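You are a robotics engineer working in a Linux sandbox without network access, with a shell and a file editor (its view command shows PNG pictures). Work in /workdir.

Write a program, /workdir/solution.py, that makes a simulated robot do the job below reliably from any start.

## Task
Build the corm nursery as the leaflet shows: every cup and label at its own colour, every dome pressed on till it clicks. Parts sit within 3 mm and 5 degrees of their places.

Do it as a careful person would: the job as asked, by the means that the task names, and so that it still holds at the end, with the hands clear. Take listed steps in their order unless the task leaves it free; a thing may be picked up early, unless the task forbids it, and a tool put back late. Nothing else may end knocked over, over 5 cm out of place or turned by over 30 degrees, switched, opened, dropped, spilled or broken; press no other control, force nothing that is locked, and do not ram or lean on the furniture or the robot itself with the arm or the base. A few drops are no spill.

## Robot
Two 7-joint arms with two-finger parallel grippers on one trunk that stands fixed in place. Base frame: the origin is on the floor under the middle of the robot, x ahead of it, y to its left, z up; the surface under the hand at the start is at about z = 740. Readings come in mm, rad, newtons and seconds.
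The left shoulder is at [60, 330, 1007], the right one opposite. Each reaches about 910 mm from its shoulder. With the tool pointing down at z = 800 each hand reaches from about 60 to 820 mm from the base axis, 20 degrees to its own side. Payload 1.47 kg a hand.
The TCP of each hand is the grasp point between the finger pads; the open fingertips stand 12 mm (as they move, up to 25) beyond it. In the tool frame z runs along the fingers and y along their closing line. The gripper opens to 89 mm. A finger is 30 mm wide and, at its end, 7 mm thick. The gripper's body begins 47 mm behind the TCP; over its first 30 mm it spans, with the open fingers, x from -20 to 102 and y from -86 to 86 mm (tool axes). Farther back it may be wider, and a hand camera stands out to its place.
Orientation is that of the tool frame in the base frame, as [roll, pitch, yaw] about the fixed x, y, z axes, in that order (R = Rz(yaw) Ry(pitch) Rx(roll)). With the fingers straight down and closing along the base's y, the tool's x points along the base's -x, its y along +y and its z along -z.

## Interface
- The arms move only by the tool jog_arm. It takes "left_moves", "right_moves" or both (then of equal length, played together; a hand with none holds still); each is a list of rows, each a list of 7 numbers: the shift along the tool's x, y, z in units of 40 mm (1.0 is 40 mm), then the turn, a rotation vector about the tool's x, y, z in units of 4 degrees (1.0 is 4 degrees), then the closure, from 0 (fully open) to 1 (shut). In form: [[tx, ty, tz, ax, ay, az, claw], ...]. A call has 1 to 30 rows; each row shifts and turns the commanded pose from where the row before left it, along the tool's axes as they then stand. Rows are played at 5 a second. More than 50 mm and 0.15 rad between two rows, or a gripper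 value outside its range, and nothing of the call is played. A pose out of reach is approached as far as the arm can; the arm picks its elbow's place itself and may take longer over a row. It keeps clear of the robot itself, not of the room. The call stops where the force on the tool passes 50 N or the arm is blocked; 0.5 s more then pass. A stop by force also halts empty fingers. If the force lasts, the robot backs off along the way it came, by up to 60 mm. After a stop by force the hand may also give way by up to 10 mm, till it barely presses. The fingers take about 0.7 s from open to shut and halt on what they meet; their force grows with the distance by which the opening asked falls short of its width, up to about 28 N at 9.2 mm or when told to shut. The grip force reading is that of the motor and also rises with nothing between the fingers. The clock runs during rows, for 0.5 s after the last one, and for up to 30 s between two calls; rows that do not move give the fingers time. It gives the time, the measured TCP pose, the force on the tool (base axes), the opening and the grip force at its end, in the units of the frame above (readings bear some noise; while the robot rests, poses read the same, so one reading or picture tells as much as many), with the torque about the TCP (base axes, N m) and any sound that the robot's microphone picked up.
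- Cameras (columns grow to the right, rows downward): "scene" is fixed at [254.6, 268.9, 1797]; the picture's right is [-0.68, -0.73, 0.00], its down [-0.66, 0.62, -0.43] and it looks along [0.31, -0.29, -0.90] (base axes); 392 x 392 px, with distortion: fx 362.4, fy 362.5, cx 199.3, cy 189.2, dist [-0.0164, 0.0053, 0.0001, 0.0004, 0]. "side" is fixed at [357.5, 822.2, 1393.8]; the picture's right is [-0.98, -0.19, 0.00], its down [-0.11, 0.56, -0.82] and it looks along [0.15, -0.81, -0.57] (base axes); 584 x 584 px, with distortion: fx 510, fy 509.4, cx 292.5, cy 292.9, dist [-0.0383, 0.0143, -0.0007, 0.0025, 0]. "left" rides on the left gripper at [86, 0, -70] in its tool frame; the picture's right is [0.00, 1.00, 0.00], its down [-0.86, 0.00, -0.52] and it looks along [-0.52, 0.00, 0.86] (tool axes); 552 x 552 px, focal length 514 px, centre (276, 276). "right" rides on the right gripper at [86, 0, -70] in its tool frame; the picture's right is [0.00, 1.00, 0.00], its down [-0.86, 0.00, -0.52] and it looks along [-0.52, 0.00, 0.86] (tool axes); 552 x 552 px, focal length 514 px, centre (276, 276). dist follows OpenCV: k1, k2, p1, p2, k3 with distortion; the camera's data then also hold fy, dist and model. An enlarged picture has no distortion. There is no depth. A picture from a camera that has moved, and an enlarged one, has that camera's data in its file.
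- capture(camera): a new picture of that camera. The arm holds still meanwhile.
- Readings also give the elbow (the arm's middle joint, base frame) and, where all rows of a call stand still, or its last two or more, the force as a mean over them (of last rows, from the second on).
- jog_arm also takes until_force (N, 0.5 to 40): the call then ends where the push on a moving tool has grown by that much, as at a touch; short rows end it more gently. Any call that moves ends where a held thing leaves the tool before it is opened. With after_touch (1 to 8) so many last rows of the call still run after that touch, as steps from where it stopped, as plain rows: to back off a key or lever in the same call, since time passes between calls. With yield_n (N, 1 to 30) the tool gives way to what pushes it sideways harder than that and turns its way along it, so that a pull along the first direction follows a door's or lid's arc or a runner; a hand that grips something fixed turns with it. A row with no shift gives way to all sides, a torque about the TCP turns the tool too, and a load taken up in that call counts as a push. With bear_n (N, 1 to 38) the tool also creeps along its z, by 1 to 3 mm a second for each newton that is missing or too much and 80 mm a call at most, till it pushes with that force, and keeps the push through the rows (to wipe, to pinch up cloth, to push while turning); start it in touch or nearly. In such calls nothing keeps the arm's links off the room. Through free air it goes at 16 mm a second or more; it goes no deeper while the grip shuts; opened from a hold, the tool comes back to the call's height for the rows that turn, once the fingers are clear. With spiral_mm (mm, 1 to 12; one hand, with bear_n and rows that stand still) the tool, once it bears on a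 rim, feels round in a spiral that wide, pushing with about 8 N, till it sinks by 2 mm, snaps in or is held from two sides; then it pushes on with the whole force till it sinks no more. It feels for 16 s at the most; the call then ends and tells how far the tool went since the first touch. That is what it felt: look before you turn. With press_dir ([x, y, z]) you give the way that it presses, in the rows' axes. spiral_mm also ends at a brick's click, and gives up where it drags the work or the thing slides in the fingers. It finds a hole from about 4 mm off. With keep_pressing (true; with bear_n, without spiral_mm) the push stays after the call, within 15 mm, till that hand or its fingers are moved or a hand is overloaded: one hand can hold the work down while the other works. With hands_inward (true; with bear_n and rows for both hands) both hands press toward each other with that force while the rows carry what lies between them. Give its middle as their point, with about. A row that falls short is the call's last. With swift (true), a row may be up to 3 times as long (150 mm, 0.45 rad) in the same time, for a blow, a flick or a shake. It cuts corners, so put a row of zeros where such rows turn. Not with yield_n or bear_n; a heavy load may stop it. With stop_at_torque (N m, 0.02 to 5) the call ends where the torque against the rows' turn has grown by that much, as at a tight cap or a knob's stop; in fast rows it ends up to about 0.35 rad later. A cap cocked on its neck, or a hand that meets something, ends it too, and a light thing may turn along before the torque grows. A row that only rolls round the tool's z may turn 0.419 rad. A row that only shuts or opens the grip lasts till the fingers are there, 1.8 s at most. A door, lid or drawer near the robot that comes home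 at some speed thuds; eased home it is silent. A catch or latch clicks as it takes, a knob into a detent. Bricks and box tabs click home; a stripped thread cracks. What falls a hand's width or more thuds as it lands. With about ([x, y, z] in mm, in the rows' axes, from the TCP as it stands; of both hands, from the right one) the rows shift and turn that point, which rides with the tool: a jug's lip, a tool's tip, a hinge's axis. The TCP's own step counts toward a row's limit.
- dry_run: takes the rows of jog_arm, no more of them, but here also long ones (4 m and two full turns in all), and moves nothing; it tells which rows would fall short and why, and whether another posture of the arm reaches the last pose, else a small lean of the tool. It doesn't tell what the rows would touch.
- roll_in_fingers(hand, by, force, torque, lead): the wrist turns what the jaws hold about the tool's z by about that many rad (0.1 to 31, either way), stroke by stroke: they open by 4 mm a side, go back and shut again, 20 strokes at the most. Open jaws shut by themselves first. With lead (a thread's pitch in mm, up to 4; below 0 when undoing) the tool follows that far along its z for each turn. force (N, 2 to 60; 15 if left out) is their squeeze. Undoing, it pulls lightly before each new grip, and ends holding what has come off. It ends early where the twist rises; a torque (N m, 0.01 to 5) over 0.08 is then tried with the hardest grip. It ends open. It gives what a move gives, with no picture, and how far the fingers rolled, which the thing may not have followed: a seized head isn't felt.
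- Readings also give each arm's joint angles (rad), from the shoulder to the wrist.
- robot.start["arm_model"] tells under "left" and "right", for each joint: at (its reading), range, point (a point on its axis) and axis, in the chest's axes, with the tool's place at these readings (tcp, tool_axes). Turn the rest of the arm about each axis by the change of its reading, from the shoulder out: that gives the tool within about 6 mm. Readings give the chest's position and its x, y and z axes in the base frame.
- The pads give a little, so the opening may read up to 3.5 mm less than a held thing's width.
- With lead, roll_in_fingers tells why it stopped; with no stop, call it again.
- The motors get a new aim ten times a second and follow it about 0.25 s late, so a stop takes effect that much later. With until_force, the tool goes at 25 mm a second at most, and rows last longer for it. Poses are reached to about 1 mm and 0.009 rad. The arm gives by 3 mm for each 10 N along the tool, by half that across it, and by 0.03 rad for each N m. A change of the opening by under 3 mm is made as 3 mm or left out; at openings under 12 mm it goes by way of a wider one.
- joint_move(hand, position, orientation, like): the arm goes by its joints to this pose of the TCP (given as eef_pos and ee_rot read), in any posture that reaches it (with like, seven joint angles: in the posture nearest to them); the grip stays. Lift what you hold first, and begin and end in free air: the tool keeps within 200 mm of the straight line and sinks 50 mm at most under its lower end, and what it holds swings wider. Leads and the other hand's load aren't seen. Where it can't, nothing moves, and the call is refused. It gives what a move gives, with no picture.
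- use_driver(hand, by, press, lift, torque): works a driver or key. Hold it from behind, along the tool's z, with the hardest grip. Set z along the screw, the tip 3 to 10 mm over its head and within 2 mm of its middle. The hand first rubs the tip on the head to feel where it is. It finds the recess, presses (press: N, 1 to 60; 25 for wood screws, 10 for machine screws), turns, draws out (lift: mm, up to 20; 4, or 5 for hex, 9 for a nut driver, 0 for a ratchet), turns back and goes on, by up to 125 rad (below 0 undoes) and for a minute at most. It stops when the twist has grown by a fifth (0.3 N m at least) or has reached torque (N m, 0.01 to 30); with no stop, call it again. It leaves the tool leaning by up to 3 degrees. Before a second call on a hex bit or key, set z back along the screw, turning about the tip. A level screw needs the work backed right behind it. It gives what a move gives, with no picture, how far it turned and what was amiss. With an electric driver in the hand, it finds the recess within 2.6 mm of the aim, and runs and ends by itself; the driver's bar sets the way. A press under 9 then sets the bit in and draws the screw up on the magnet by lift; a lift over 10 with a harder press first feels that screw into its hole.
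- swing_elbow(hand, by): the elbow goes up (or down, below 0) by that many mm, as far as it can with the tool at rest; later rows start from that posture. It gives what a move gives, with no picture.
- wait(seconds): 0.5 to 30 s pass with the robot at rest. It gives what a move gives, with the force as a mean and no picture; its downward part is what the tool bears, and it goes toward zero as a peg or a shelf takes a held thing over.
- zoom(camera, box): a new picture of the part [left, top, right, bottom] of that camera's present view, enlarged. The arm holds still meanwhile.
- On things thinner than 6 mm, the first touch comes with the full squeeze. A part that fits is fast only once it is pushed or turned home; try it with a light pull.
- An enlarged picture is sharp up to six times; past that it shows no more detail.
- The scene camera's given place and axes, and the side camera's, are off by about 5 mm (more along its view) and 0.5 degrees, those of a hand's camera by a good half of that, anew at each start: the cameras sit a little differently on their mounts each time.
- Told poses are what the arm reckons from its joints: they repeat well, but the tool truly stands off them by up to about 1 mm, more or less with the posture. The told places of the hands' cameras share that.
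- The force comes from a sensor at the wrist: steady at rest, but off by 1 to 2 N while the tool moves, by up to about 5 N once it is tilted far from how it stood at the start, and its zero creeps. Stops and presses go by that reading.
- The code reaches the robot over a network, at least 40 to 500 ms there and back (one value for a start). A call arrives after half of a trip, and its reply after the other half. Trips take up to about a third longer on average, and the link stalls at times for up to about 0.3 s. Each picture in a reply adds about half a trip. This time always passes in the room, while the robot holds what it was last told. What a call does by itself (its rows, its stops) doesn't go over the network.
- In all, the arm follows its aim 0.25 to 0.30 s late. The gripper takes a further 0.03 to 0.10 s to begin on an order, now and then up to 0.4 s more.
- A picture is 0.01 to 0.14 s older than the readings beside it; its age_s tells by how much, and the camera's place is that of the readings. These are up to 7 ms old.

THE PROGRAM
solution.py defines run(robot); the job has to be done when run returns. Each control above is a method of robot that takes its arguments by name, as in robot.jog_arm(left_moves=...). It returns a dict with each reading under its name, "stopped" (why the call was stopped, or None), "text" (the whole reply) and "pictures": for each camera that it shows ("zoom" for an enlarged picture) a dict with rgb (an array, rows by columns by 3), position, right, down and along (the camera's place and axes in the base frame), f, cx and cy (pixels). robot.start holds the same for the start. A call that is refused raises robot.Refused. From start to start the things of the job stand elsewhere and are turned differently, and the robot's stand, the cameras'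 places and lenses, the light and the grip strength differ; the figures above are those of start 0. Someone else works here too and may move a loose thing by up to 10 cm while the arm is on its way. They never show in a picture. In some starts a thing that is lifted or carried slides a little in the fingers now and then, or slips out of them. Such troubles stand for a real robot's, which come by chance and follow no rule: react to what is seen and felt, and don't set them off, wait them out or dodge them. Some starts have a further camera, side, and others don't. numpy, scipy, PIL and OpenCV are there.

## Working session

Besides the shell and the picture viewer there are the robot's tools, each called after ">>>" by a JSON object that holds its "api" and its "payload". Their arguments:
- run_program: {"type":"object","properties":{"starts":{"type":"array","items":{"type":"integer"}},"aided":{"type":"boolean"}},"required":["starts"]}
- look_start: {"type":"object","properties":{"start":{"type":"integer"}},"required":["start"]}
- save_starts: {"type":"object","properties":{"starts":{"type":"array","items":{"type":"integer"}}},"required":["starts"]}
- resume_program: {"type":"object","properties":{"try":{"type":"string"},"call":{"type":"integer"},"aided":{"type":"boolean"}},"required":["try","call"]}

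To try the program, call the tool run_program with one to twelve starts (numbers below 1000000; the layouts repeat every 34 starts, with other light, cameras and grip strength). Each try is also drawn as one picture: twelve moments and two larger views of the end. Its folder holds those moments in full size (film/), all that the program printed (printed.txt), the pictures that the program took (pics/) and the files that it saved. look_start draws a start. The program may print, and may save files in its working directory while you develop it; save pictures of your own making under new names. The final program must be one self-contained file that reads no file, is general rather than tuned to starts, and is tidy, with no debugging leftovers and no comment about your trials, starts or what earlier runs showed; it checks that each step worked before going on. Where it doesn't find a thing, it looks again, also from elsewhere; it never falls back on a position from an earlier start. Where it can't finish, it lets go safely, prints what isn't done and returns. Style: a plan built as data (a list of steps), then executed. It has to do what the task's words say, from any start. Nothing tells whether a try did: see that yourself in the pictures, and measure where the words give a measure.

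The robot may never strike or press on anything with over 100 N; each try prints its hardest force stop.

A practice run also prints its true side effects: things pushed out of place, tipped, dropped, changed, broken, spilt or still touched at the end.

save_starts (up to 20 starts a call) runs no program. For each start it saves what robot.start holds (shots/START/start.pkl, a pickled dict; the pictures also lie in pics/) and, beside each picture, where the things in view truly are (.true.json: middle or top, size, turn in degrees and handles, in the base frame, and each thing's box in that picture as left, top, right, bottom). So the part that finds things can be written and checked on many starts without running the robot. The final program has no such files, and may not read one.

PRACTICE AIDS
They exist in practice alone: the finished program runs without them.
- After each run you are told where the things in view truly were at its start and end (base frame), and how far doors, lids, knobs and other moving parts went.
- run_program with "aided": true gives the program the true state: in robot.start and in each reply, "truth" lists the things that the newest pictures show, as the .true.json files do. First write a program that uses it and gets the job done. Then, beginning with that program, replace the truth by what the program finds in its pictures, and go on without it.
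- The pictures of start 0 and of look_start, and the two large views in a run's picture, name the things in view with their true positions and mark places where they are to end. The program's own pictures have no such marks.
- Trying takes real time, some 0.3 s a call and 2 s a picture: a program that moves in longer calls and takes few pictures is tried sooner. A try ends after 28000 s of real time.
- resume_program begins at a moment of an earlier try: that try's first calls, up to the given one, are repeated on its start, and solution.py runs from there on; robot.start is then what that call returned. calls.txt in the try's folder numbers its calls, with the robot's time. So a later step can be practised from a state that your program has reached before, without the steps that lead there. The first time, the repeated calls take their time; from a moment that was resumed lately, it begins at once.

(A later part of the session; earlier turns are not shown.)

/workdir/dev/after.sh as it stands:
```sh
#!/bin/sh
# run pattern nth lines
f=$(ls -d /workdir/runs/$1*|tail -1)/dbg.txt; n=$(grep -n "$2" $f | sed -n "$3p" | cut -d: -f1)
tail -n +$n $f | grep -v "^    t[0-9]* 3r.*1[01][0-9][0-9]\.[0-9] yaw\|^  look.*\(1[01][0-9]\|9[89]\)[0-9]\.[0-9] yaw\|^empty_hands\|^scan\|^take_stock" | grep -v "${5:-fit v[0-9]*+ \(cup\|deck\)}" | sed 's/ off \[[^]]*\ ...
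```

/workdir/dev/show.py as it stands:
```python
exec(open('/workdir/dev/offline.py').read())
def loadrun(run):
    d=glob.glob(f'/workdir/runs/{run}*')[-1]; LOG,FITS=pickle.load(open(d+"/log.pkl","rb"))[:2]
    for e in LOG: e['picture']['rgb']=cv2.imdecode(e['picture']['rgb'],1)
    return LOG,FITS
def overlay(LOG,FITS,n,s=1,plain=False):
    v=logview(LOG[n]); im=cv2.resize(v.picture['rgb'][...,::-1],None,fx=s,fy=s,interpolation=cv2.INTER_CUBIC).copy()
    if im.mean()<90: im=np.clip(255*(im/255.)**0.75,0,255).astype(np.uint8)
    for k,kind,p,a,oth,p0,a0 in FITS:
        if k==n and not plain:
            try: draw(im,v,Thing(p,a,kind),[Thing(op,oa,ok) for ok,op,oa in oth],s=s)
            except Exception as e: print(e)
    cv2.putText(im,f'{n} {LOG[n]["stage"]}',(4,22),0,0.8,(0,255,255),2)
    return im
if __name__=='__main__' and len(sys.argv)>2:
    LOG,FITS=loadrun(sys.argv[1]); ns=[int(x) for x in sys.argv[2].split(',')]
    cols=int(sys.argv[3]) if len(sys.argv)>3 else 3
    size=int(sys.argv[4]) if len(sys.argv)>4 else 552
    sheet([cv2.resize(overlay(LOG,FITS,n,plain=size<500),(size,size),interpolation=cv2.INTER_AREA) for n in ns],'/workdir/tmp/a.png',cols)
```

```bash
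cd /workdir && dev/after.sh 046_start35 "^press_home" 1 75 "fit v[0-9]*+ \(cup\|deck\)\|[0-9]r  (" | cut -c1-130 | grep -v "lean \(8\|14\|18\|7.0\) "; python3 dev/show.py 046_start35 84,85,86,87,88,101,117,118 4 400
```

```text
press_home ['dome on white cup 1 pressed till it clicks']
steady ['dome on white cup 1 pressed till it clicks']
    t854 10r unti3.0 (622.3 109.2 804.6 yaw 3.4 lean 60.1) F [-0.2, 0.6, -0.3] op 0.0 
    t856 10r bear4.0 keepTrue (622.5 109.1 799.3 yaw 3.4 lean 60.2) F [-2.0, 1.4, 4.2] op 0.0 
   steadies [('left', '(622.5 109.1 799.3 yaw 3.4 lean 60.2)', '[-0.5 0.8 0.7 1.8 0.9 0.7 -0.7]')]
  look 84 right (574.6 82.8 917.3 yaw -16.2 lean 0.1)
    fit v84 deck (515.5 64.2 777.0 yaw 163.6 lean 0.0) d [-0.2 -0.2 -0. ] r [0. 0. 0.] m 0.75
    fit v84 dome (574.1 84.6 794.9 yaw 163.6 lean 0.3) d [ 0.5 -0.1  0.9] r [-0.1 -0.3  0. ] m 0.75
    t867 16r unti3.0 (573.1 84.4 875.2 yaw -16.2 lean 0.1) F [-0.9, -0.3, 0.8] op 0.0 ['touch']
    t876 lean 22 (572.4 83.9 873.9 yaw -16.3 lean 1.3) push [ 1.2  0.7 18.8]
    t881 lean 3.0 (573.2 84.2 874.0 yaw -16.2 lean 0.3) push [-1.1 -0.4  6.4]
    t882 lean 1.0 (573.3 84.3 874.1 yaw -16.3 lean 0.1) push [-0.8 -1.2  3.2]
press_home ['dome on white cup 2 pressed till it clicks']
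  look 85 right (505.9 104.0 917.5 yaw 3.8 lean 0.1)
    fit v85 deck (515.0 63.9 777.0 yaw 163.4 lean 0.0) d [0.1 0.3 0. ] r [-0.  -0.  -0.2] m 0.98
    fit v85 dome (506.8 103.7 794.8 yaw 163.4 lean 0.4) d [0.7 0.  0.8] r [-0.1 -0.4  0. ] m 0.74
    t895 16r unti3.0 (506.4 104.1 875.3 yaw 3.8 lean 0.1) F [-1.0, -0.2, 1.0] op 0.0 ['touch']
    t903 lean 22 (505.3 103.5 874.0 yaw 3.8 lean 1.3) push [ 0.7  0.2 18.5]
    t908 lean 3.0 (506.0 103.8 874.1 yaw 3.9 lean 0.3) push [-0.3  0.1  4.9]
    t909 lean 1.0 (506.1 104.0 874.2 yaw 3.8 lean 0.1) push [-0.8 -0.7  2.8]
press_home ['dome on white cup 3 pressed till it clicks']
  look 86 right (438.7 123.5 917.2 yaw 13.4 lean 0.1)
    fit v86 deck (515.2 63.6 777.0 yaw 163.4 lean 0.0) d [0.2 0.2 0. ] r [-0.   0.   0.3] m 0.99
    fit v86 dome (440.3 124.0 795.3 yaw 163.4 lean 0.1) d [0.6 0.2 1.3] r [ 0.  -0.1 -0. ] m 0.78
    t921 16r unti3.0 (438.4 123.7 875.2 yaw 13.4 lean 0.1) F [-1.0, -0.4, 1.2] op 0.0 ['touch']
    t929 lean 22 (437.8 123.6 873.7 yaw 13.4 lean 1.2) push [ 0.6  0.8 18.2]
    t934 lean 3.0 (438.2 123.8 873.8 yaw 13.5 lean 0.2) push [-1.2 -0.2  5.8]
    t935 lean 1.0 (438.1 123.8 873.8 yaw 13.5 lean 0.1) push [0.4 0.3 2.6]
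press_home ['dome on purple cup 1 pressed till it clicks']
  look 87 right (553.4 13.9 916.4 yaw 3.5 lean 0.1)
    fit v87 deck (515.4 63.8 777.0 yaw 163.5 lean 0.0) d [0.2 0.3 0. ] r [-0.  -0.   0.1] m 0.84
    fit v87 dome (553.8 15.2 795.0 yaw 163.5 lean 0.2) d [0.7 0.1 1. ] r [ 0.1 -0.2 -0. ] m 0.78
    t947 16r unti3.0 (553.5 15.1 875.1 yaw 3.5 lean 0.1) F [-0.9, -0.3, 0.7] op 0.0 ['touch']
    t955 lean 22 (552.8 14.4 873.6 yaw 3.5 lean 0.9) push [-0.5 -0.9 20.4]
    t960 lean 3.0 (553.3 14.5 873.6 yaw 3.5 lean 0.1) push [-1.  -0.1  6.2]
    t962 lean 1.0 (553.4 13.9 873.9 yaw 3.5 lean 0.1) push [0.3 0.8 2.7]
press_home ['dome on purple cup 2 pressed till it clicks']
  look 88 right (486.7 34.5 917.0 yaw 3.5 lean 0.1)
    fit v88 deck (514.9 63.5 777.0 yaw 163.3 lean 0.0) d [ 0.1  0.3 -0. ] r [-0.  -0.   0.3] m 0.95
    fit v88 dome (484.5 36.8 794.6 yaw 163.3 lean 2.0) d [ 0.2 -0.   0.6] r [-1.4 -1.4 -0. ] m 0.39
    DOES NOT HOLD
!! press_home: the dome doesn't show on its cup
    t976 lean 1.0 (622.1 109.6 797.0 yaw 3.4 lean 60.1) push [0.  0.  0.1]
base 516,63 0.86; stand 633,410 0.90; labelw 602,412 0.77; labelp 662,410 0.69
inspect 
    fit v97+ dome (417.8 54.6 795.5 yaw 163.3 lean 0.0) d [0.4 0.4 1.5] r [-0.  0. -0.] m 0.74
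    fit v97+ dome (485.2 34.8 794.8 yaw 163.3 lean 0.3) d [0.1 0.1 0.8] r [ 0.1 -0.3 -0. ] m 0.79
    fit v97+ dome (553.8 14.5 795.4 yaw 163.3 lean 0.9) d [ 0.3 -0.7  1.4] r [-0.9  0.3 -0. ] m 0.18
    DOES NOT HOLD
  look 101 left (551.6 10.9 945.0 yaw -107.7 lean 12.0)
  look 102 left (518.0 36.4 938.0 yaw -32.8 lean 32.9)
  look 103 left (554.1 15.4 945.5 yaw 42.4 lean 12.1)
  look 104 left (576.3 -1.0 942.5 yaw -32.5 lean 0.2)
    fit v101+ dome (549.7 15.2 794.0 yaw 163.3 lean 1.5) d [-0.6 -0.1  0. ] r [ 0.1  1.5 -0. ] m 0.18
    DOES NOT HOLD
    fit v97+ dome (439.9 122.7 794.2 yaw 163.3 lean 0.3) d [ 0.5 -0.4  0.2] r [-0.2 -0.2 -0. ] m 0.62
    fit v97+ dome (506.3 102.2 794.2 yaw 163.3 lean 0.2) d [ 0.4 -0.1  0.2] r [-0.2 -0.1  0. ] m 0.75
    fit v97+ dome (573.1 82.9 793.9 yaw 163.3 lean 0.1) d [ 0.2 -0.  -0.1] r [-0.1  0.1 -0. ] m 0.69
    DOES NOT HOLD
```

View /workdir/tmp/a.png

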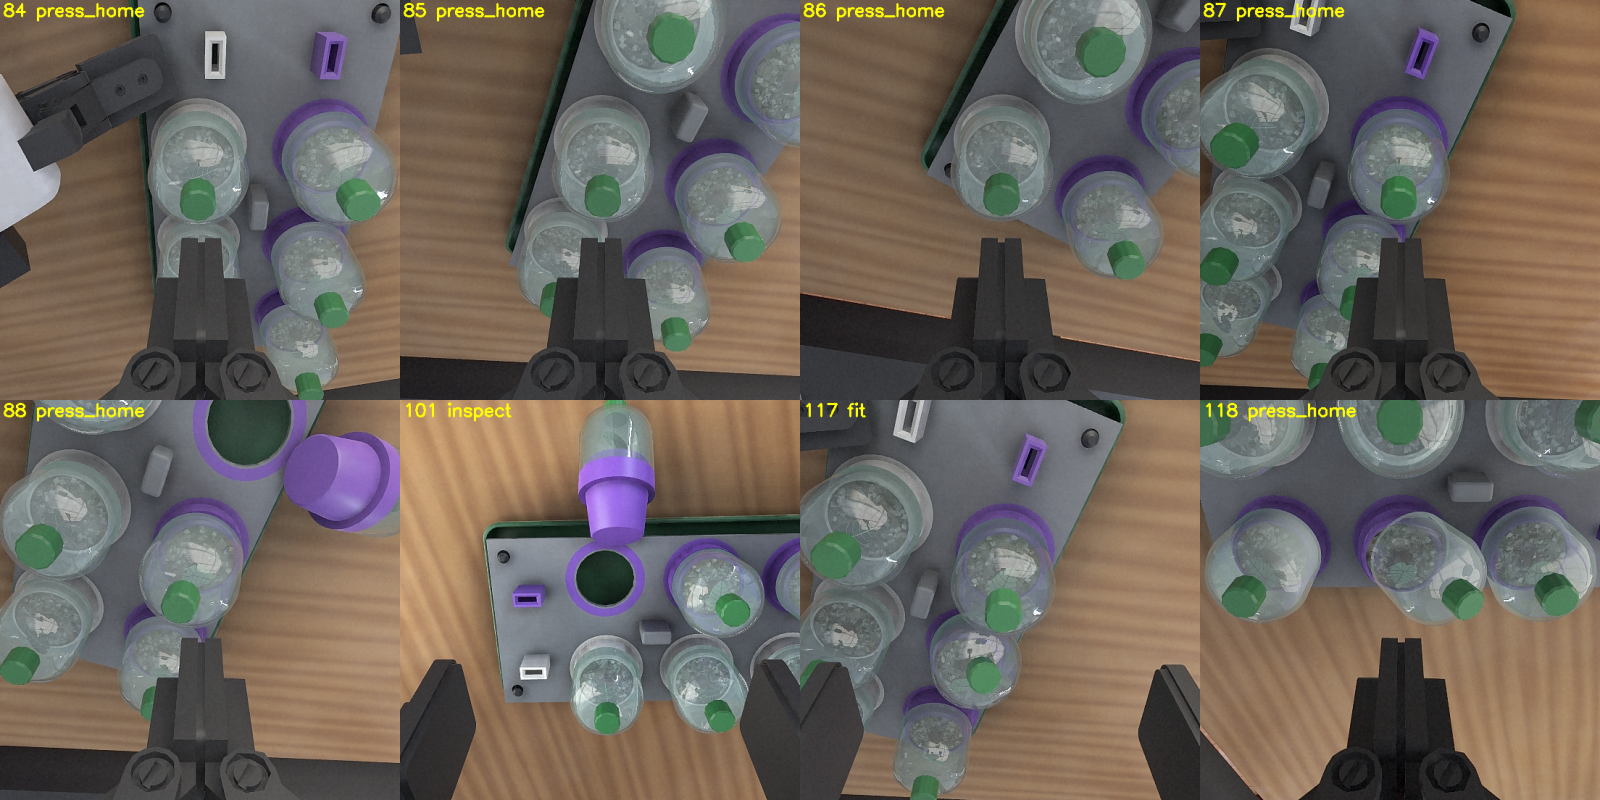

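```bash
cd /workdir && sed -n 30,80p dev/probe3.py; for d in runs/03[5-9]* runs/04[01]*; do if grep -q "class P:" $d/solution.py; then echo "=== $d"; sed -n '/^def test/,$p' $d/solution.py | cut -c1-200 | head -32; echo "--"; cut -c1-150 $d/printed.txt | tail -7; fi; done 2>/dev/null | tail -150
```

```text
        if s.last:
            moved = []
            for name, c, yaw in now:
                old = min((o for o in s.last if o[0] == name), key=lambda o: np.linalg.norm(o[1] - c), default=None)
                if old is None: continue
                dy = (yaw - old[2] + 180) % 360 - 180
                if np.linalg.norm(c - old[1]) > 3 or abs(dy) > 2.5:
                    moved.append((name[:6], c.round().astype(int).tolist(), round(float(np.linalg.norm(c - old[1]))), round(dy)))
                    s.big += np.linalg.norm(c - old[1]) > 8
            if moved or h: print(s.tag, tag, s.r['t'], 'MOVED', moved, h); s.events += 1
        s.last = now
def run(robot):
    p = P(robot)
    try: test(p)
    except Bang: pass
    print('end', p.r['t'], 'events', p.events)
def cups(p, tag):
    r = p.robot.capture(camera='scene')
    c = sorted([t for t in r['truth'] if 'corm' in t['name'] or 'cup deck' in t['name']], key=lambda t: (t['name'], round(t['centre'][1] / 35)))
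    print(tag, p.r['t'], ' | '.join(f"{t['centre'][2]-789:.1f} {t['tilt']:.0f} {t['yaw']:.0f}" for t in c), 'L', p.r['left_force'], 'R', p.r['right_force'], [l for l in r['text'].splitlines() if l.startswith('heard')] or '')
    return c
def dancing(p, tag, say=False):
    r = p.robot.capture(camera='scene')
    c = sorted([t for t in r['truth'] if 'corm' in t['name']], key=lambda t: (t['name'], round(t['centre'][1] / 35)))
    now = np.array([(t['centre'][2], t['tilt'], t['yaw']) for t in c], float)
    old, p.prev = getattr(p, 'prev', now), now
    d = np.abs(now - old) if now.shape == old.shape else np.full((1, 3), 99)
    d[:, 2] = np.minimum(d[:, 2], 360 - d[:, 2])
    hit = (d > (1.5, 2.5, 2.5)).any(1).sum()
    if hit or say: print(p.tag, tag, p.r['t'], 'DANCE' if hit else '', ' | '.join(f'{a-789:.0f} {b:.0f} {c:.0f}' for a, b, c in now), 'L', p.r['left_force'], 'R', p.r['right_force'])
    return hit
def other(p, rows, claw=1.0, **o):
    side, c = p.side, p.claw
    p.side, p.claw = 'left' if side == 'right' else 'right', claw
    p.go('other', rows, **o)
    p.side, p.claw = side, c
        p.z('b10', [0]*5, v, bear_n=10)
        p.z('b21', [0]*8, v or n % 10 == 0, bear_n=21)
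        if n % 4 == 3: p.check()
        if p.events >= 12: break
    print(p.tag)
--
A20 b21 930.0 R [700.9, -79.9, 782.9] [-0.4, -0.3, 0.5] [0.06, -0.01, 0.04] 0.0 L [0.7, -0.5, -0.4]  stopped in row 3 (right hand):
A27 MOVED {'clear dome': [-4.0, -2.0, 0.0]}
A30 b21 1029.1 R [717.5, -66.3, 766.7] [-8.8, -1.4, 20.8] [-0.19, 0.59, -0.15] 0.0 L [0.6, -0.3, -0.3]  
A40 b21 1135.9 R [724.3, -70.4, 766.7] [-9.1, -4.8, 20.4] [0.0, 0.38, 0.09] 0.0 L [0.5, -0.4, -0.1]  
A50 b21 1243.0 R [729.1, -74.0, 766.6] [-11.4, -5.6, 20.9] [0.02, 0.48, 0.07] 0.0 L [0.3, -0.4, -0.3]  
A59
end 1339.1 events 7
=== runs/036_start75
def test(p):
    p.check()
    for n in range(50):
        p.tag = f'B{n}'
        v = n < 2
        p.z('unload', [1.6]*8 + [0, 0], v)
        for k in range(3):
            if p.F[2] > 2.0: p.z('more', [0.3 * p.F[2]]*2 + [0, 0], v)
        x0 = p.X.copy()
        p.claw = 1 - 34/89; p.z('open', [0]*3, v)
        p.z('up', [10, 0, -10, 0, 0], v)
        d = x0 - p.X
        if np.linalg.norm(d) > 0.7: p.go('centre', [d, (0, 0, 0)], v)
        p.claw = 1.0; p.z('close', [0]*3, v)
        p.z('b10', [0]*5, v, bear_n=10)
        p.z('b21', [0]*8, v or n % 10 == 0, bear_n=21)
        if n % 3 == 2: p.check()
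        if p.events: break
    p.check()
    print(p.tag)
--
B1 close 744.7 R [638.1, -87.2, 865.0] [-0.1, -0.4, 0.0] [0.1, -0.04, 0.02] 16.1 L [0.5, 0.0, 3.8]  
B1 b10 746.3 R [638.9, -86.5, 865.0] [-2.7, -2.4, 10.0] [-0.02, 0.05, 0.01] 16.1 L [0.9, -0.2, 3.4]  
B1 b21 748.5 R [639.7, -85.9, 864.9] [-7.5, -4.8, 20.4] [-0.03, 0.1, 0.03] 16.1 L [1.1, 0.2, 4.7]  
B10 b21 873.6 R [641.7, -86.5, 864.8] [-6.8, -3.4, 20.5] [-0.09, 0.12, 0.02] 16.1 L [0.8, 0.3, 4.6]  
B17 MOVED {'purple corm cup': [-5.0, 12.0, 13.0]}
B17
end 971.9 events 1
=== runs/037_start75
def test(p):
    p.check(); p.each = True
    for n in range(14):
        p.tag = f'B{n}'
        p.z('unload', [1.6]*8 + [0, 0])
        p.z('more', [0.4 * p.F[2]]*2 + [0, 0])
        x0 = p.X.copy()
        p.claw = 1 - 34/89; p.z('open', [0]*3)
        p.z('up', [10, 0, -10, 0, 0])
        p.claw = 1.0; p.z('close', [0]*3)
        p.z('b10', [0]*5, bear_n=10)
        p.z('b21', [0]*8, n % 5 == 0, bear_n=21)
        if p.big >= 5: break
    print(p.tag)
--
B0 up 727.7 MOVED [('white ', [554, -17, 802], 16, 109), ('purple', [639, -89, 791], 3, 2), ('purple', [639, -18, 789], 4, -4), ('purple', [638, 52, 7
B0 close 729.2 MOVED [('white ', [565, 51, 789], 3, -23), ('clear ', [568, -88, 821], 5, 1), ('clear ', [640, -88, 821], 4, -1)] []
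B0 b10 731.0 MOVED [('white ', [569, -86, 793], 5, 23), ('white ', [563, 50, 794], 5, 0), ('clear ', [569, -81, 825], 8, 23)] []
B0 b21 733.3 R [640.1, -86.5, 864.6] [-5.2, -2.7, 20.4] [-0.02, 0.14, 0.03] 15.5 L [0.9, 0.5, 3.3]  
B0 b21 733.3 MOVED [('white ', [570, -88, 789], 5, 0), ('white ', [567, 52, 789], 7, 23), ('purple', [640, 51, 792], 4, 0), ('clear ', [640, -23, 824]
B0
end 733.3 events 5
=== runs/038_start75
def test(p):
    print(cups(p, 'start')[0])
    p.z('unload', [1.6]*8 + [0, 0]); cups(p, 'unload')
    p.z('more', [0.4 * p.F[2]]*2 + [0, 0]); cups(p, 'more')
    p.claw = 1 - 34/89; p.z('open', [0]*3)
    for n in range(6): cups(p, 'open')
    for n in range(8):
        p.robot.wait(seconds=1.0); cups(p, 'wait')
    p.z('up', [20, 20, 0, 0])
    for n in range(4):
        p.robot.wait(seconds=1.0); cups(p, 'wait')
--
  File "solution.py", line 52, in test
    print(cups(p, 'start')[0])
          ~~~~^^^^^^^^^^^^
  File "solution.py", line 49, in cups
    print(tag, r['t'], ' | '.join(f"{t['centre'][2]-789:.1f} {t['tilt']:.0f} {t['yaw']:.0f}" for t in c), 'L', r['left_force'], 'R', r['right_force'],
               ~^^^^^
KeyError: 't'
=== runs/039_start75
def test(p):
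    print(cups(p, 'start')[0])
    p.z('unload', [1.6]*8 + [0, 0]); cups(p, 'unload')
    p.z('more', [0.4 * p.F[2]]*2 + [0, 0]); cups(p, 'more')
    p.claw = 1 - 34/89; p.z('open', [0]*3)
    for n in range(6): cups(p, 'open')
    for n in range(8):
        p.r = p.robot.wait(seconds=1.0); cups(p, 'wait')
    p.z('up', [20, 20, 0, 0])
    for n in range(4):
        p.r = p.robot.wait(seconds=1.0); cups(p, 'wait')
--
wait 738.6 2.0 0 -89 | 0.0 0 -32 | 12.0 27 -121 | 0.0 0 -9 | 0.0 1 128 | 13.0 36 -122 | 13.0 37 168 L [0.7, 0.3, 4.3] R [0.0, -0.4, -0.1] 
wait 740.4 2.0 0 -89 | 0.0 0 -32 | 12.0 27 -121 | 0.0 0 -9 | 0.0 1 128 | 13.0 36 -122 | 13.0 37 168 L [0.7, 0.3, 4.1] R [-0.1, -0.5, -0.1] 
wait 743.5 2.0 0 -89 | 0.0 0 -32 | 12.0 27 -121 | 0.0 0 -9 | 0.0 1 128 | 13.0 36 -122 | 13.0 37 168 L [0.6, 0.4, 4.1] R [0.0, -0.3, -0.2] 
wait 745.2 2.0 0 -89 | 0.0 0 -32 | 12.0 27 -121 | 0.0 0 -9 | 0.0 1 128 | 13.0 36 -122 | 13.0 37 168 L [0.7, 0.3, 4.2] R [-0.1, -0.4, -0.3] 
wait 746.9 2.0 0 -89 | 0.0 0 -32 | 12.0 27 -121 | 0.0 0 -9 | 0.0 1 128 | 13.0 36 -122 | 13.0 37 168 L [0.7, 0.3, 4.2] R [0.0, -0.5, -0.2] 
wait 748.6 2.0 0 -89 | 0.0 0 -32 | 12.0 27 -121 | 0.0 0 -9 | 0.0 1 128 | 13.0 36 -122 | 13.0 37 168 L [0.6, 0.4, 4.2] R [0.0, -0.4, -0.3] 
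end 748.6 events 0
=== runs/040_start75
def test(p):
    dancing(p, 'start')
    p.z('unload', [1.6]*8 + [0, 0]); p.z('more', [0.4 * p.F[2]]*2 + [0, 0])
    other(p, [(0, 0, 2)]*5 + [(0, 0, 0)]*2); dancing(p, 'helper off', True)
    for n in range(14):
        p.tag = f'C{n}'
        p.claw = 1 - 34/89; p.z('open', [0]*3)
        if dancing(p, 'open'): break
        p.claw = 1.0; p.z('close', [0]*3)
        if dancing(p, 'close'): break
    for n in range(5):
        p.r = p.robot.wait(seconds=0.5); dancing(p, 'wait', True)
--
C0 open 727.6 DANCE 0 0 -55 | 0 0 -167 | 0 0 -23 | 7 17 120 | 6 15 120 | 4 9 -77 L [0.6, -0.1, -0.2] R [-0.2, -0.3, -0.2]
C0 wait 728.8 DANCE 2 4 -55 | 0 0 -101 | 0 0 -33 | 2 4 151 | 5 12 104 | 1 0 -78 L [0.6, -0.2, 0.0] R [-0.1, -0.2, -0.1]
C0 wait 730.0 DANCE 0 0 -58 | 0 0 -100 | 0 0 -32 | 2 5 147 | -24 90 111 | 2 1 -101 L [0.5, -0.1, -0.1] R [-0.1, -0.2, -0.1]
C0 wait 731.2 DANCE 0 0 -55 | 5 8 -100 | 3 1 -32 | 0 0 165 | -24 90 111 | 2 6 -98 L [0.6, -0.1, -0.1] R [-0.2, -0.2, -0.1]
C0 wait 732.5 DANCE 0 0 -54 | 1 2 -99 | 0 0 -32 | 0 0 145 | -24 90 111 | 2 3 -103 L [0.5, -0.1, -0.1] R [-0.2, -0.2, -0.1]
C0 wait 733.7 DANCE 1 1 -32 | 1 2 -100 | 1 1 -36 | 4 9 156 | -24 90 111 | 1 1 -100 L [0.6, -0.1, -0.1] R [-0.1, -0.3, -0.1]
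end 733.7 events 0
=== runs/041_start75
def test(p):
    u = np.array([0.91, 0.41, 0])
    def unload(back=0):
        p.go('unload', [(*(u[:2]*back/8), 0.78 * p.F[2] / 8)]*8 + [(0, 0, 0)]*2, True)
    unload()
    for k in (3, 5):
        p.go(f'b21 shift {k}', [-u * k / 8]*8 + [(0, 0, 0)]*2, True, bear_n=21)
        unload(k)
    try:
        p.z('b21 yield', [0]*12, True, bear_n=21, yield_n=1.5); print(p.r['text'][-300:])
        unload()
    except Exception as e: print('refused', e)
    for f in (4, 8, 12, 16, 20):
        p.z(f'b{f}', [0]*5, True, bear_n=f)
    dancing(p, 'end', True)
--
 b4 740.2 R [635.0, -87.7, 864.7] [1.7, 1.1, 4.1] [0.23, -0.08, 0.02] 16.1 L [0.8, 0.4, 3.9]  
 b8 741.8 R [635.2, -87.6, 864.7] [-0.9, -0.2, 8.8] [0.19, 0.0, 0.05] 16.1 L [1.1, 0.5, 3.6]  
 b12 743.4 R [635.3, -87.5, 864.6] [-2.4, -0.9, 11.5] [0.13, 0.02, 0.06] 16.1 L [1.2, 0.4, 3.6]  
 b16 745.0 R [635.4, -87.5, 864.6] [-3.7, -1.2, 16.5] [0.06, 0.04, 0.06] 16.1 L [1.4, 0.3, 3.4]  
 b20 746.6 R [635.7, -87.3, 864.8] [-4.7, -2.8, 20.1] [0.0, 0.05, 0.05] 16.1 L [1.8, -0.3, 3.1]  
 end 746.6  0 0 -69 | 0 0 -169 | 0 0 -33 | 0 0 117 | 0 0 116 | 0 0 -74 L [1.8, -0.3, 3.1] R [-4.7, -2.8, 20.1]
end 746.6 events 0
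```

```bash
cd /workdir; ls; wc -l src/*; cat src/a_head.py src/b_arm.py
```

```text
dev
pics
runs
shots
solution.py
src
src_before_capped
src_before_twophase
start0
tmp
    83 src/a_head.py
   231 src/b_arm.py
   203 src/c_shapes.py
   181 src/d_vision.py
   351 src/e_find.py
   161 src/f_room.py
   770 src/g_job.py
  1980 total
"""Builds the corm nursery: legs, deck, white cups, purple cups, domes, labels.

Lengths are in mm and angles in degrees. Places are in the robot's base frame.
"""
from collections import Counter
from dataclasses import dataclass, field, replace
from itertools import islice, product

import cv2
import numpy as np
from scipy.optimize import least_squares
from scipy.spatial.transform import Rotation

TABLE = 740.0
UP = np.array([0.0, 0.0, 1.0])


class Trouble(Exception):
    """A step didn't work; the text tells why."""


def vec(*values):
    return np.array(values, float)


def unit(v):
    return v / np.linalg.norm(v, axis=-1, keepdims=True)


def cross(a, b):
    return vec(a[1] * b[2] - a[2] * b[1], a[2] * b[0] - a[0] * b[2], a[0] * b[1] - a[1] * b[0])


def turn(axis, degrees):
    return Rotation.from_rotvec(np.radians(degrees) * np.asarray(axis, float)).as_matrix()


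def heading(v):
    return np.degrees(np.arctan2(v[1], v[0]))


def wrap(degrees, period=360.0):
    return (degrees + period / 2) % period - period / 2


def tool_axes(yaw, tilt):
    """Fingers down, the camera toward yaw, the tips swung toward the camera's side by tilt."""
    return turn(UP, yaw) @ turn((0, 1, 0), -tilt) @ np.diag([1.0, -1.0, -1.0])



@dataclass(eq=False)
class Pose:
    place: np.ndarray
    axes: np.ndarray = field(default_factory=lambda: np.eye(3))

    @property
    def yaw(self):
        return heading(self.axes[:, 0])

    @property
    def lean(self):
        return np.degrees(np.arccos(np.clip(self.axes[2, 2], -1, 1)))

    def point(self, local):
        return self.place + np.asarray(local, float) @ self.axes.T

    def local(self, points):
        return (points - self.place) @ self.axes

    def moved(self, shift):
        return replace(self, place=self.place + shift)

    def carry(self, other):
        """Other, given in this pose's frame, in the outer frame."""
        return replace(other, place=self.point(other.place), axes=self.axes @ other.axes)

    def relate(self, other):
        """Other, given in the outer frame, in this pose's frame."""
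        return replace(other, place=self.local(other.place), axes=self.axes.T @ other.axes)

    def inverse(self):
        return Pose(-self.place @ self.axes, self.axes.T)


# ---------------------------------------------------------------- the arms

FULL_OPENING = 89.0
CAMERA = Pose(vec(86, 0, -70), unit(np.array([[0, 1, 0], [-0.86, 0, -0.52], [-0.52, 0, 0.86]])).T)
ROW_SHIFT, ROW_TURN, MAX_ROWS, REST_ROWS = 32.0, 7.5, 28, 2
GIVE, SIDE_GIVE = 0.62, 0.5  # mm that the aim runs ahead of the tool for each newton of push, down and sideways
SPRAWL = 0.23  # mm that the tool creeps away from the shoulder for each newton of downward push


def tip_depth(opening):
    """How far the fingertips stand beyond the TCP."""
    swing = 35.5 - (FULL_OPENING - opening) / 2
    return np.sqrt(55.0 ** 2 - swing ** 2) - 30.0


def aimed_at(point, distance, yaw, tilt):
    """The tool's pose from which its camera has the point in the middle of the picture."""
    axes = tool_axes(yaw, tilt)
    return Pose(point - axes @ CAMERA.point((0, 0, distance)), axes)


class Arm:
    """One arm.

    aim is its commanded pose, tool the measured one and held its load in the tool's frame.
    mate is the other arm; post is the room that the hand takes while it steadies the deck.
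    heard counts the sounds that the robot has picked up.
    """

    def __init__(self, robot, side, heard):
        self.robot, self.side, self.sign, self.heard = robot, side, 1 if side == "left" else -1, heard
        model = robot.start["arm_model"][side]
        joints = np.array(model["point"], float)
        hand = np.array(model["tcp"], float) - joints[5]
        along = np.array(model["tool_axes"][2], float)
        self.shoulder = joints[0] + np.array(robot.start["chest position"], float)
        self.upper, self.fore = np.linalg.norm(joints[3] - joints[1]), np.linalg.norm(joints[5] - joints[3])
        self.crook = np.arccos(abs(unit(joints[5] - joints[3]) @ unit(vec(*model["axis"][4]))))
        self.wrist_back = abs(hand @ along)
        self.wrist_aside = np.linalg.norm(hand - (hand @ along) * along)
        self.rest = Pose(vec(520, self.sign * 620, 1110), tool_axes(self.sign * 20, 0))
        self.read(robot.start)
        self.aim, self.claw, self.mount_error, self.idle_force = self.tool, 0.0, np.zeros(6), self.force
        self.stuck, self.shortfalls, self.snags = False, 0, []
        self.held, self.hold, self.origin = None, None, None
        self.mate, self.post = None, None

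    def read(self, reply):
        self.reply = reply
        self.tool = Pose(np.array(reply[self.side + "_eef_pos"], float),
                         Rotation.from_euler("xyz", reply[self.side + "_ee_rot"]).as_matrix())
        self.opening, self.force = reply[self.side + "_opening"], vec(*reply[self.side + "_force"])
        self.listen(reply)

    def listen(self, reply):
        for row in reply.get("text", "").splitlines():
            if row.startswith("heard"):
                self.heard.update(row.replace(",", " ").split()[1:])

    @property
    def load(self):
        """The held thing, where it is now."""
        return self.tool.carry(self.held)

    @property
    def held_tilt(self):
        """The tool's tilt at which its load is upright."""
        along = self.held.axes[:, 2]
        return wrap(np.degrees(np.arctan2(along[0], -along[2])) - 45) + 45

    @property
    def push(self):
        """The force on the tool, beyond what it read in free air."""
        return self.force - self.idle_force

    @property
    def wound_up(self):
        """Whether the shoulder's or the wrist's joints have turned against each other, or the wrist may flip."""
        joints = self.reply[self.side + "_joint angles"]
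        turned = max(abs(joints[n]) for n in (0, 2, 4))
        return self.stuck or (turned > 2.6 if self.held else turned > 2.1 or joints[5] < 0.1)

    def grips(self, width):
        return abs(self.opening - width) < min(3.5, width / 2)

    def bearing(self, place):
        return heading(place - self.shoulder)

    def twist(self, pose):
        """The camera's side, counted from the way the arm points; the wrist can't pass 180."""
        return wrap(pose.yaw - self.bearing(pose.place))

    def posture(self, pose):
        """With the elbow up: the wrist's place from the shoulder, and its roll, bend and twist in rad."""
        along = pose.axes[:, 2]
        flange = pose.place - self.wrist_back * along - self.shoulder
        forearm = outward = unit(flange * (1, 1, 0))
        for _ in range(3):
            level = vec(-outward[1], outward[0], 0)
            hinge = unit(cross(forearm, along) + 1e-6 * level)
            hinge *= np.sign(hinge @ level)
            aside = cross(along, hinge)
            wrist = flange - self.wrist_aside * aside
            span, outward = np.linalg.norm(wrist), unit(wrist * (1, 1, 0))
            corner = np.arccos(np.clip((span ** 2 + self.fore ** 2 - self.upper ** 2) / (2 * span * self.fore), -1, 1))
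            slope = np.arcsin(wrist[2] / span) - corner - self.crook
            forearm = np.cos(slope) * outward + np.sin(slope) * UP
        roll, twist = np.arccos(np.clip([hinge @ level, aside @ pose.axes[:, 0]], -1, 1))
        return wrist, roll, np.arctan2(forearm @ aside, forearm @ along), twist

    def strain(self, pose, spare=12.0):
        """How awkward the pose is for the arm; infinite where it is out of reach or the wrist may flip."""
        wrist, roll, bend, twist = self.posture(pose)
        span = np.linalg.norm(wrist)
        if not (215 if bend > 0.2 else 290) < span < self.upper + self.fore - spare or np.hypot(*wrist[:2]) < 120:
            return np.inf
        if roll > (1.4 if bend > 0.2 else 0.4) or twist > 2.7 or abs(self.twist(pose)) > 155:
            return np.inf
        return (twist / 2.0) ** 4 + (roll / 1.15) ** 4 + (0.3 / max(bend, 0.17)) ** 2 + (240 / span) ** 8

    def reaches(self, pose, spare=12.0):
        return self.strain(pose, spare) < np.inf

    def within_reach(self, pose):
        """The pose, drawn toward the shoulder as far as need be."""
        inward = unit((self.shoulder - pose.place) * (1, 1, 0))
        for _ in range(60):
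            if np.linalg.norm(self.posture(pose)[0]) <= self.upper + self.fore - 8.0:
                break
            pose = pose.moved(4.0 * inward)
        return pose

    def path(self, start, goal, step=ROW_SHIFT):
        """Poses a row apart up to goal; the wrist turns the way in which it is free."""
        spin = self.twist(goal) - self.twist(start) + wrap(self.bearing(goal.place) - self.bearing(start.place))
        swing = Rotation.from_matrix(start.axes.T @ turn(UP, -spin) @ goal.axes).as_rotvec()
        angle = abs(spin) + np.degrees(np.linalg.norm(swing))
        count = int(np.ceil(max(np.linalg.norm(goal.place - start.place) / step, angle / ROW_TURN, 1)))
        poses = [Pose(start.place + share * (goal.place - start.place),
                      turn(UP, share * spin) @ start.axes @ Rotation.from_rotvec(share * swing).as_matrix())
                 for share in np.arange(1, count + 1) / count]
        return [self.within_reach(pose) for pose in poses]

    def jog(self, poses, **options):
        """Plays the poses as rows of one call; tells whether the call was stopped."""
        rows = []
        for before, pose in zip([self.aim, *poses], poses):
            step = before.relate(pose)
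            swing = np.degrees(Rotation.from_matrix(step.axes).as_rotvec())
            rows.append([*(step.place / 40.0).tolist(), *(swing / 4.0).tolist(), self.claw])
        self.read(self.robot.jog_arm(**{self.side + "_moves": rows}, **options))
        stopped = bool(self.reply["stopped"])
        self.aim = replace(poses[-1], place=self.tool.place) if stopped else poses[-1]
        return stopped

    def play(self, poses):
        """Plays the poses, in as many calls as it takes, and comes to rest at the last."""
        poses = poses + poses[-1:] * REST_ROWS
        for part in np.array_split(np.arange(len(poses)), np.ceil(len(poses) / MAX_ROWS)):
            if self.jog([poses[i] for i in part]):
                self.aim = self.tool
                raise Trouble(f"the {self.side} arm was stopped: {self.reply['stopped']}")

    def move(self, *goals):
        """Goes through free air by way of the goals, with a halt at each so that no corner is cut."""
        poses = [self.aim]
        for goal in goals:
            if np.linalg.norm(goal.place - poses[-1].place) > 0.01 or goal is goals[-1]:
                poses += poses[-1:] * REST_ROWS * (len(poses) > 1) + self.path(poses[-1], goal)
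        self.play(poses[1:])
        if np.linalg.norm(self.tool.place - self.aim.place) > 2.0:
            self.aim = replace(self.aim, place=self.tool.place)
            self.play(self.path(self.aim, poses[-1]))
        shift = self.tool.place - self.aim.place
        swing = Rotation.from_matrix(self.aim.axes.T @ self.tool.axes).as_rotvec()
        if np.linalg.norm(shift) > 6.0 or np.degrees(np.linalg.norm(swing)) > 3.0:
            self.aim, self.stuck, self.shortfalls = self.tool, True, self.shortfalls + 1
            raise Trouble(f"the {self.side} arm fell short")
        self.aim = Pose(self.aim.place + 0.4 * shift, self.aim.axes @ Rotation.from_rotvec(0.4 * swing).as_matrix())
        self.idle_force = self.force

    def take_posture(self, pose):
        """Goes by the joints to a pose in free air, with the elbow up; tells whether the robot found a way."""
        bearing, twist = self.sign * np.radians([self.bearing(pose.place), self.twist(pose)])
        try:
            self.read(self.robot.joint_move(
                hand=self.side, position=pose.place.tolist(), like=[-float(bearing), 0.3, 0, 1.5, 0, 1.2, float(twist)],
                orientation=Rotation.from_matrix(pose.axes).as_euler("xyz").tolist()))
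        except self.robot.Refused:
            return False
        self.aim, self.stuck = self.tool, False
        if self.reply["stopped"]:
            raise Trouble(f"the {self.side} arm was stopped: {self.reply['stopped']}")
        return True

    def lower(self, distance, step, force):
        """Goes straight down, step by step; tells whether it met something on the way."""
        poses = self.path(self.aim, self.aim.moved(-UP * distance), step)
        return any(self.jog(poses[i:i + MAX_ROWS], until_force=force) for i in range(0, len(poses), MAX_ROWS))

    def press(self, force, rows, shift=np.zeros(3), **options):
        """Bears down with the force for so many rows, over which the hand goes sideways by the shift."""
        poses = [self.aim.moved(shift * (n + 1) / rows) for n in range(rows)]
        if not self.jog(poses, bear_n=force, press_dir=(-UP @ self.aim.axes).tolist(), **options):
            height = self.tool.place[2] - GIVE * max(self.force[2], 0)
            self.aim = replace(self.aim, place=vec(*self.aim.place[:2], height))

    def lean(self, push):
        """Slowly brings the downward push near this one, and lets no sideways push build up."""
        outward = unit((self.tool.place - self.shoulder) * (1, 1, 0))
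        shift = (self.push[2] - push) * (GIVE * UP + SPRAWL * outward) + SIDE_GIVE * self.push * (1, 1, 0)
        self.play(self.path(self.aim, self.aim.moved(shift), 1.0))

    def ease_off(self):
        """Takes the push off the fingertips and lifts them away, without a jolt."""
        for push in (7.0, 3.0, 1.0):
            if self.push[2] > push + 1.5:
                self.lean(push)
        self.play(self.path(self.aim, self.aim.moved(UP * (5 + GIVE * self.push[2])), 0.8))

    def set_opening(self, opening):
        self.claw = float(np.clip(1 - opening / FULL_OPENING, 0, 1))
        self.jog([self.aim] * 3)

    def look(self):
        reply = self.robot.capture(camera=self.side)
        self.listen(reply)
        hand = Fingers(self.tool.place, self.tool.axes, opening=self.opening)
        return View(reply["pictures"][self.side], hand, self.mount_error)
```

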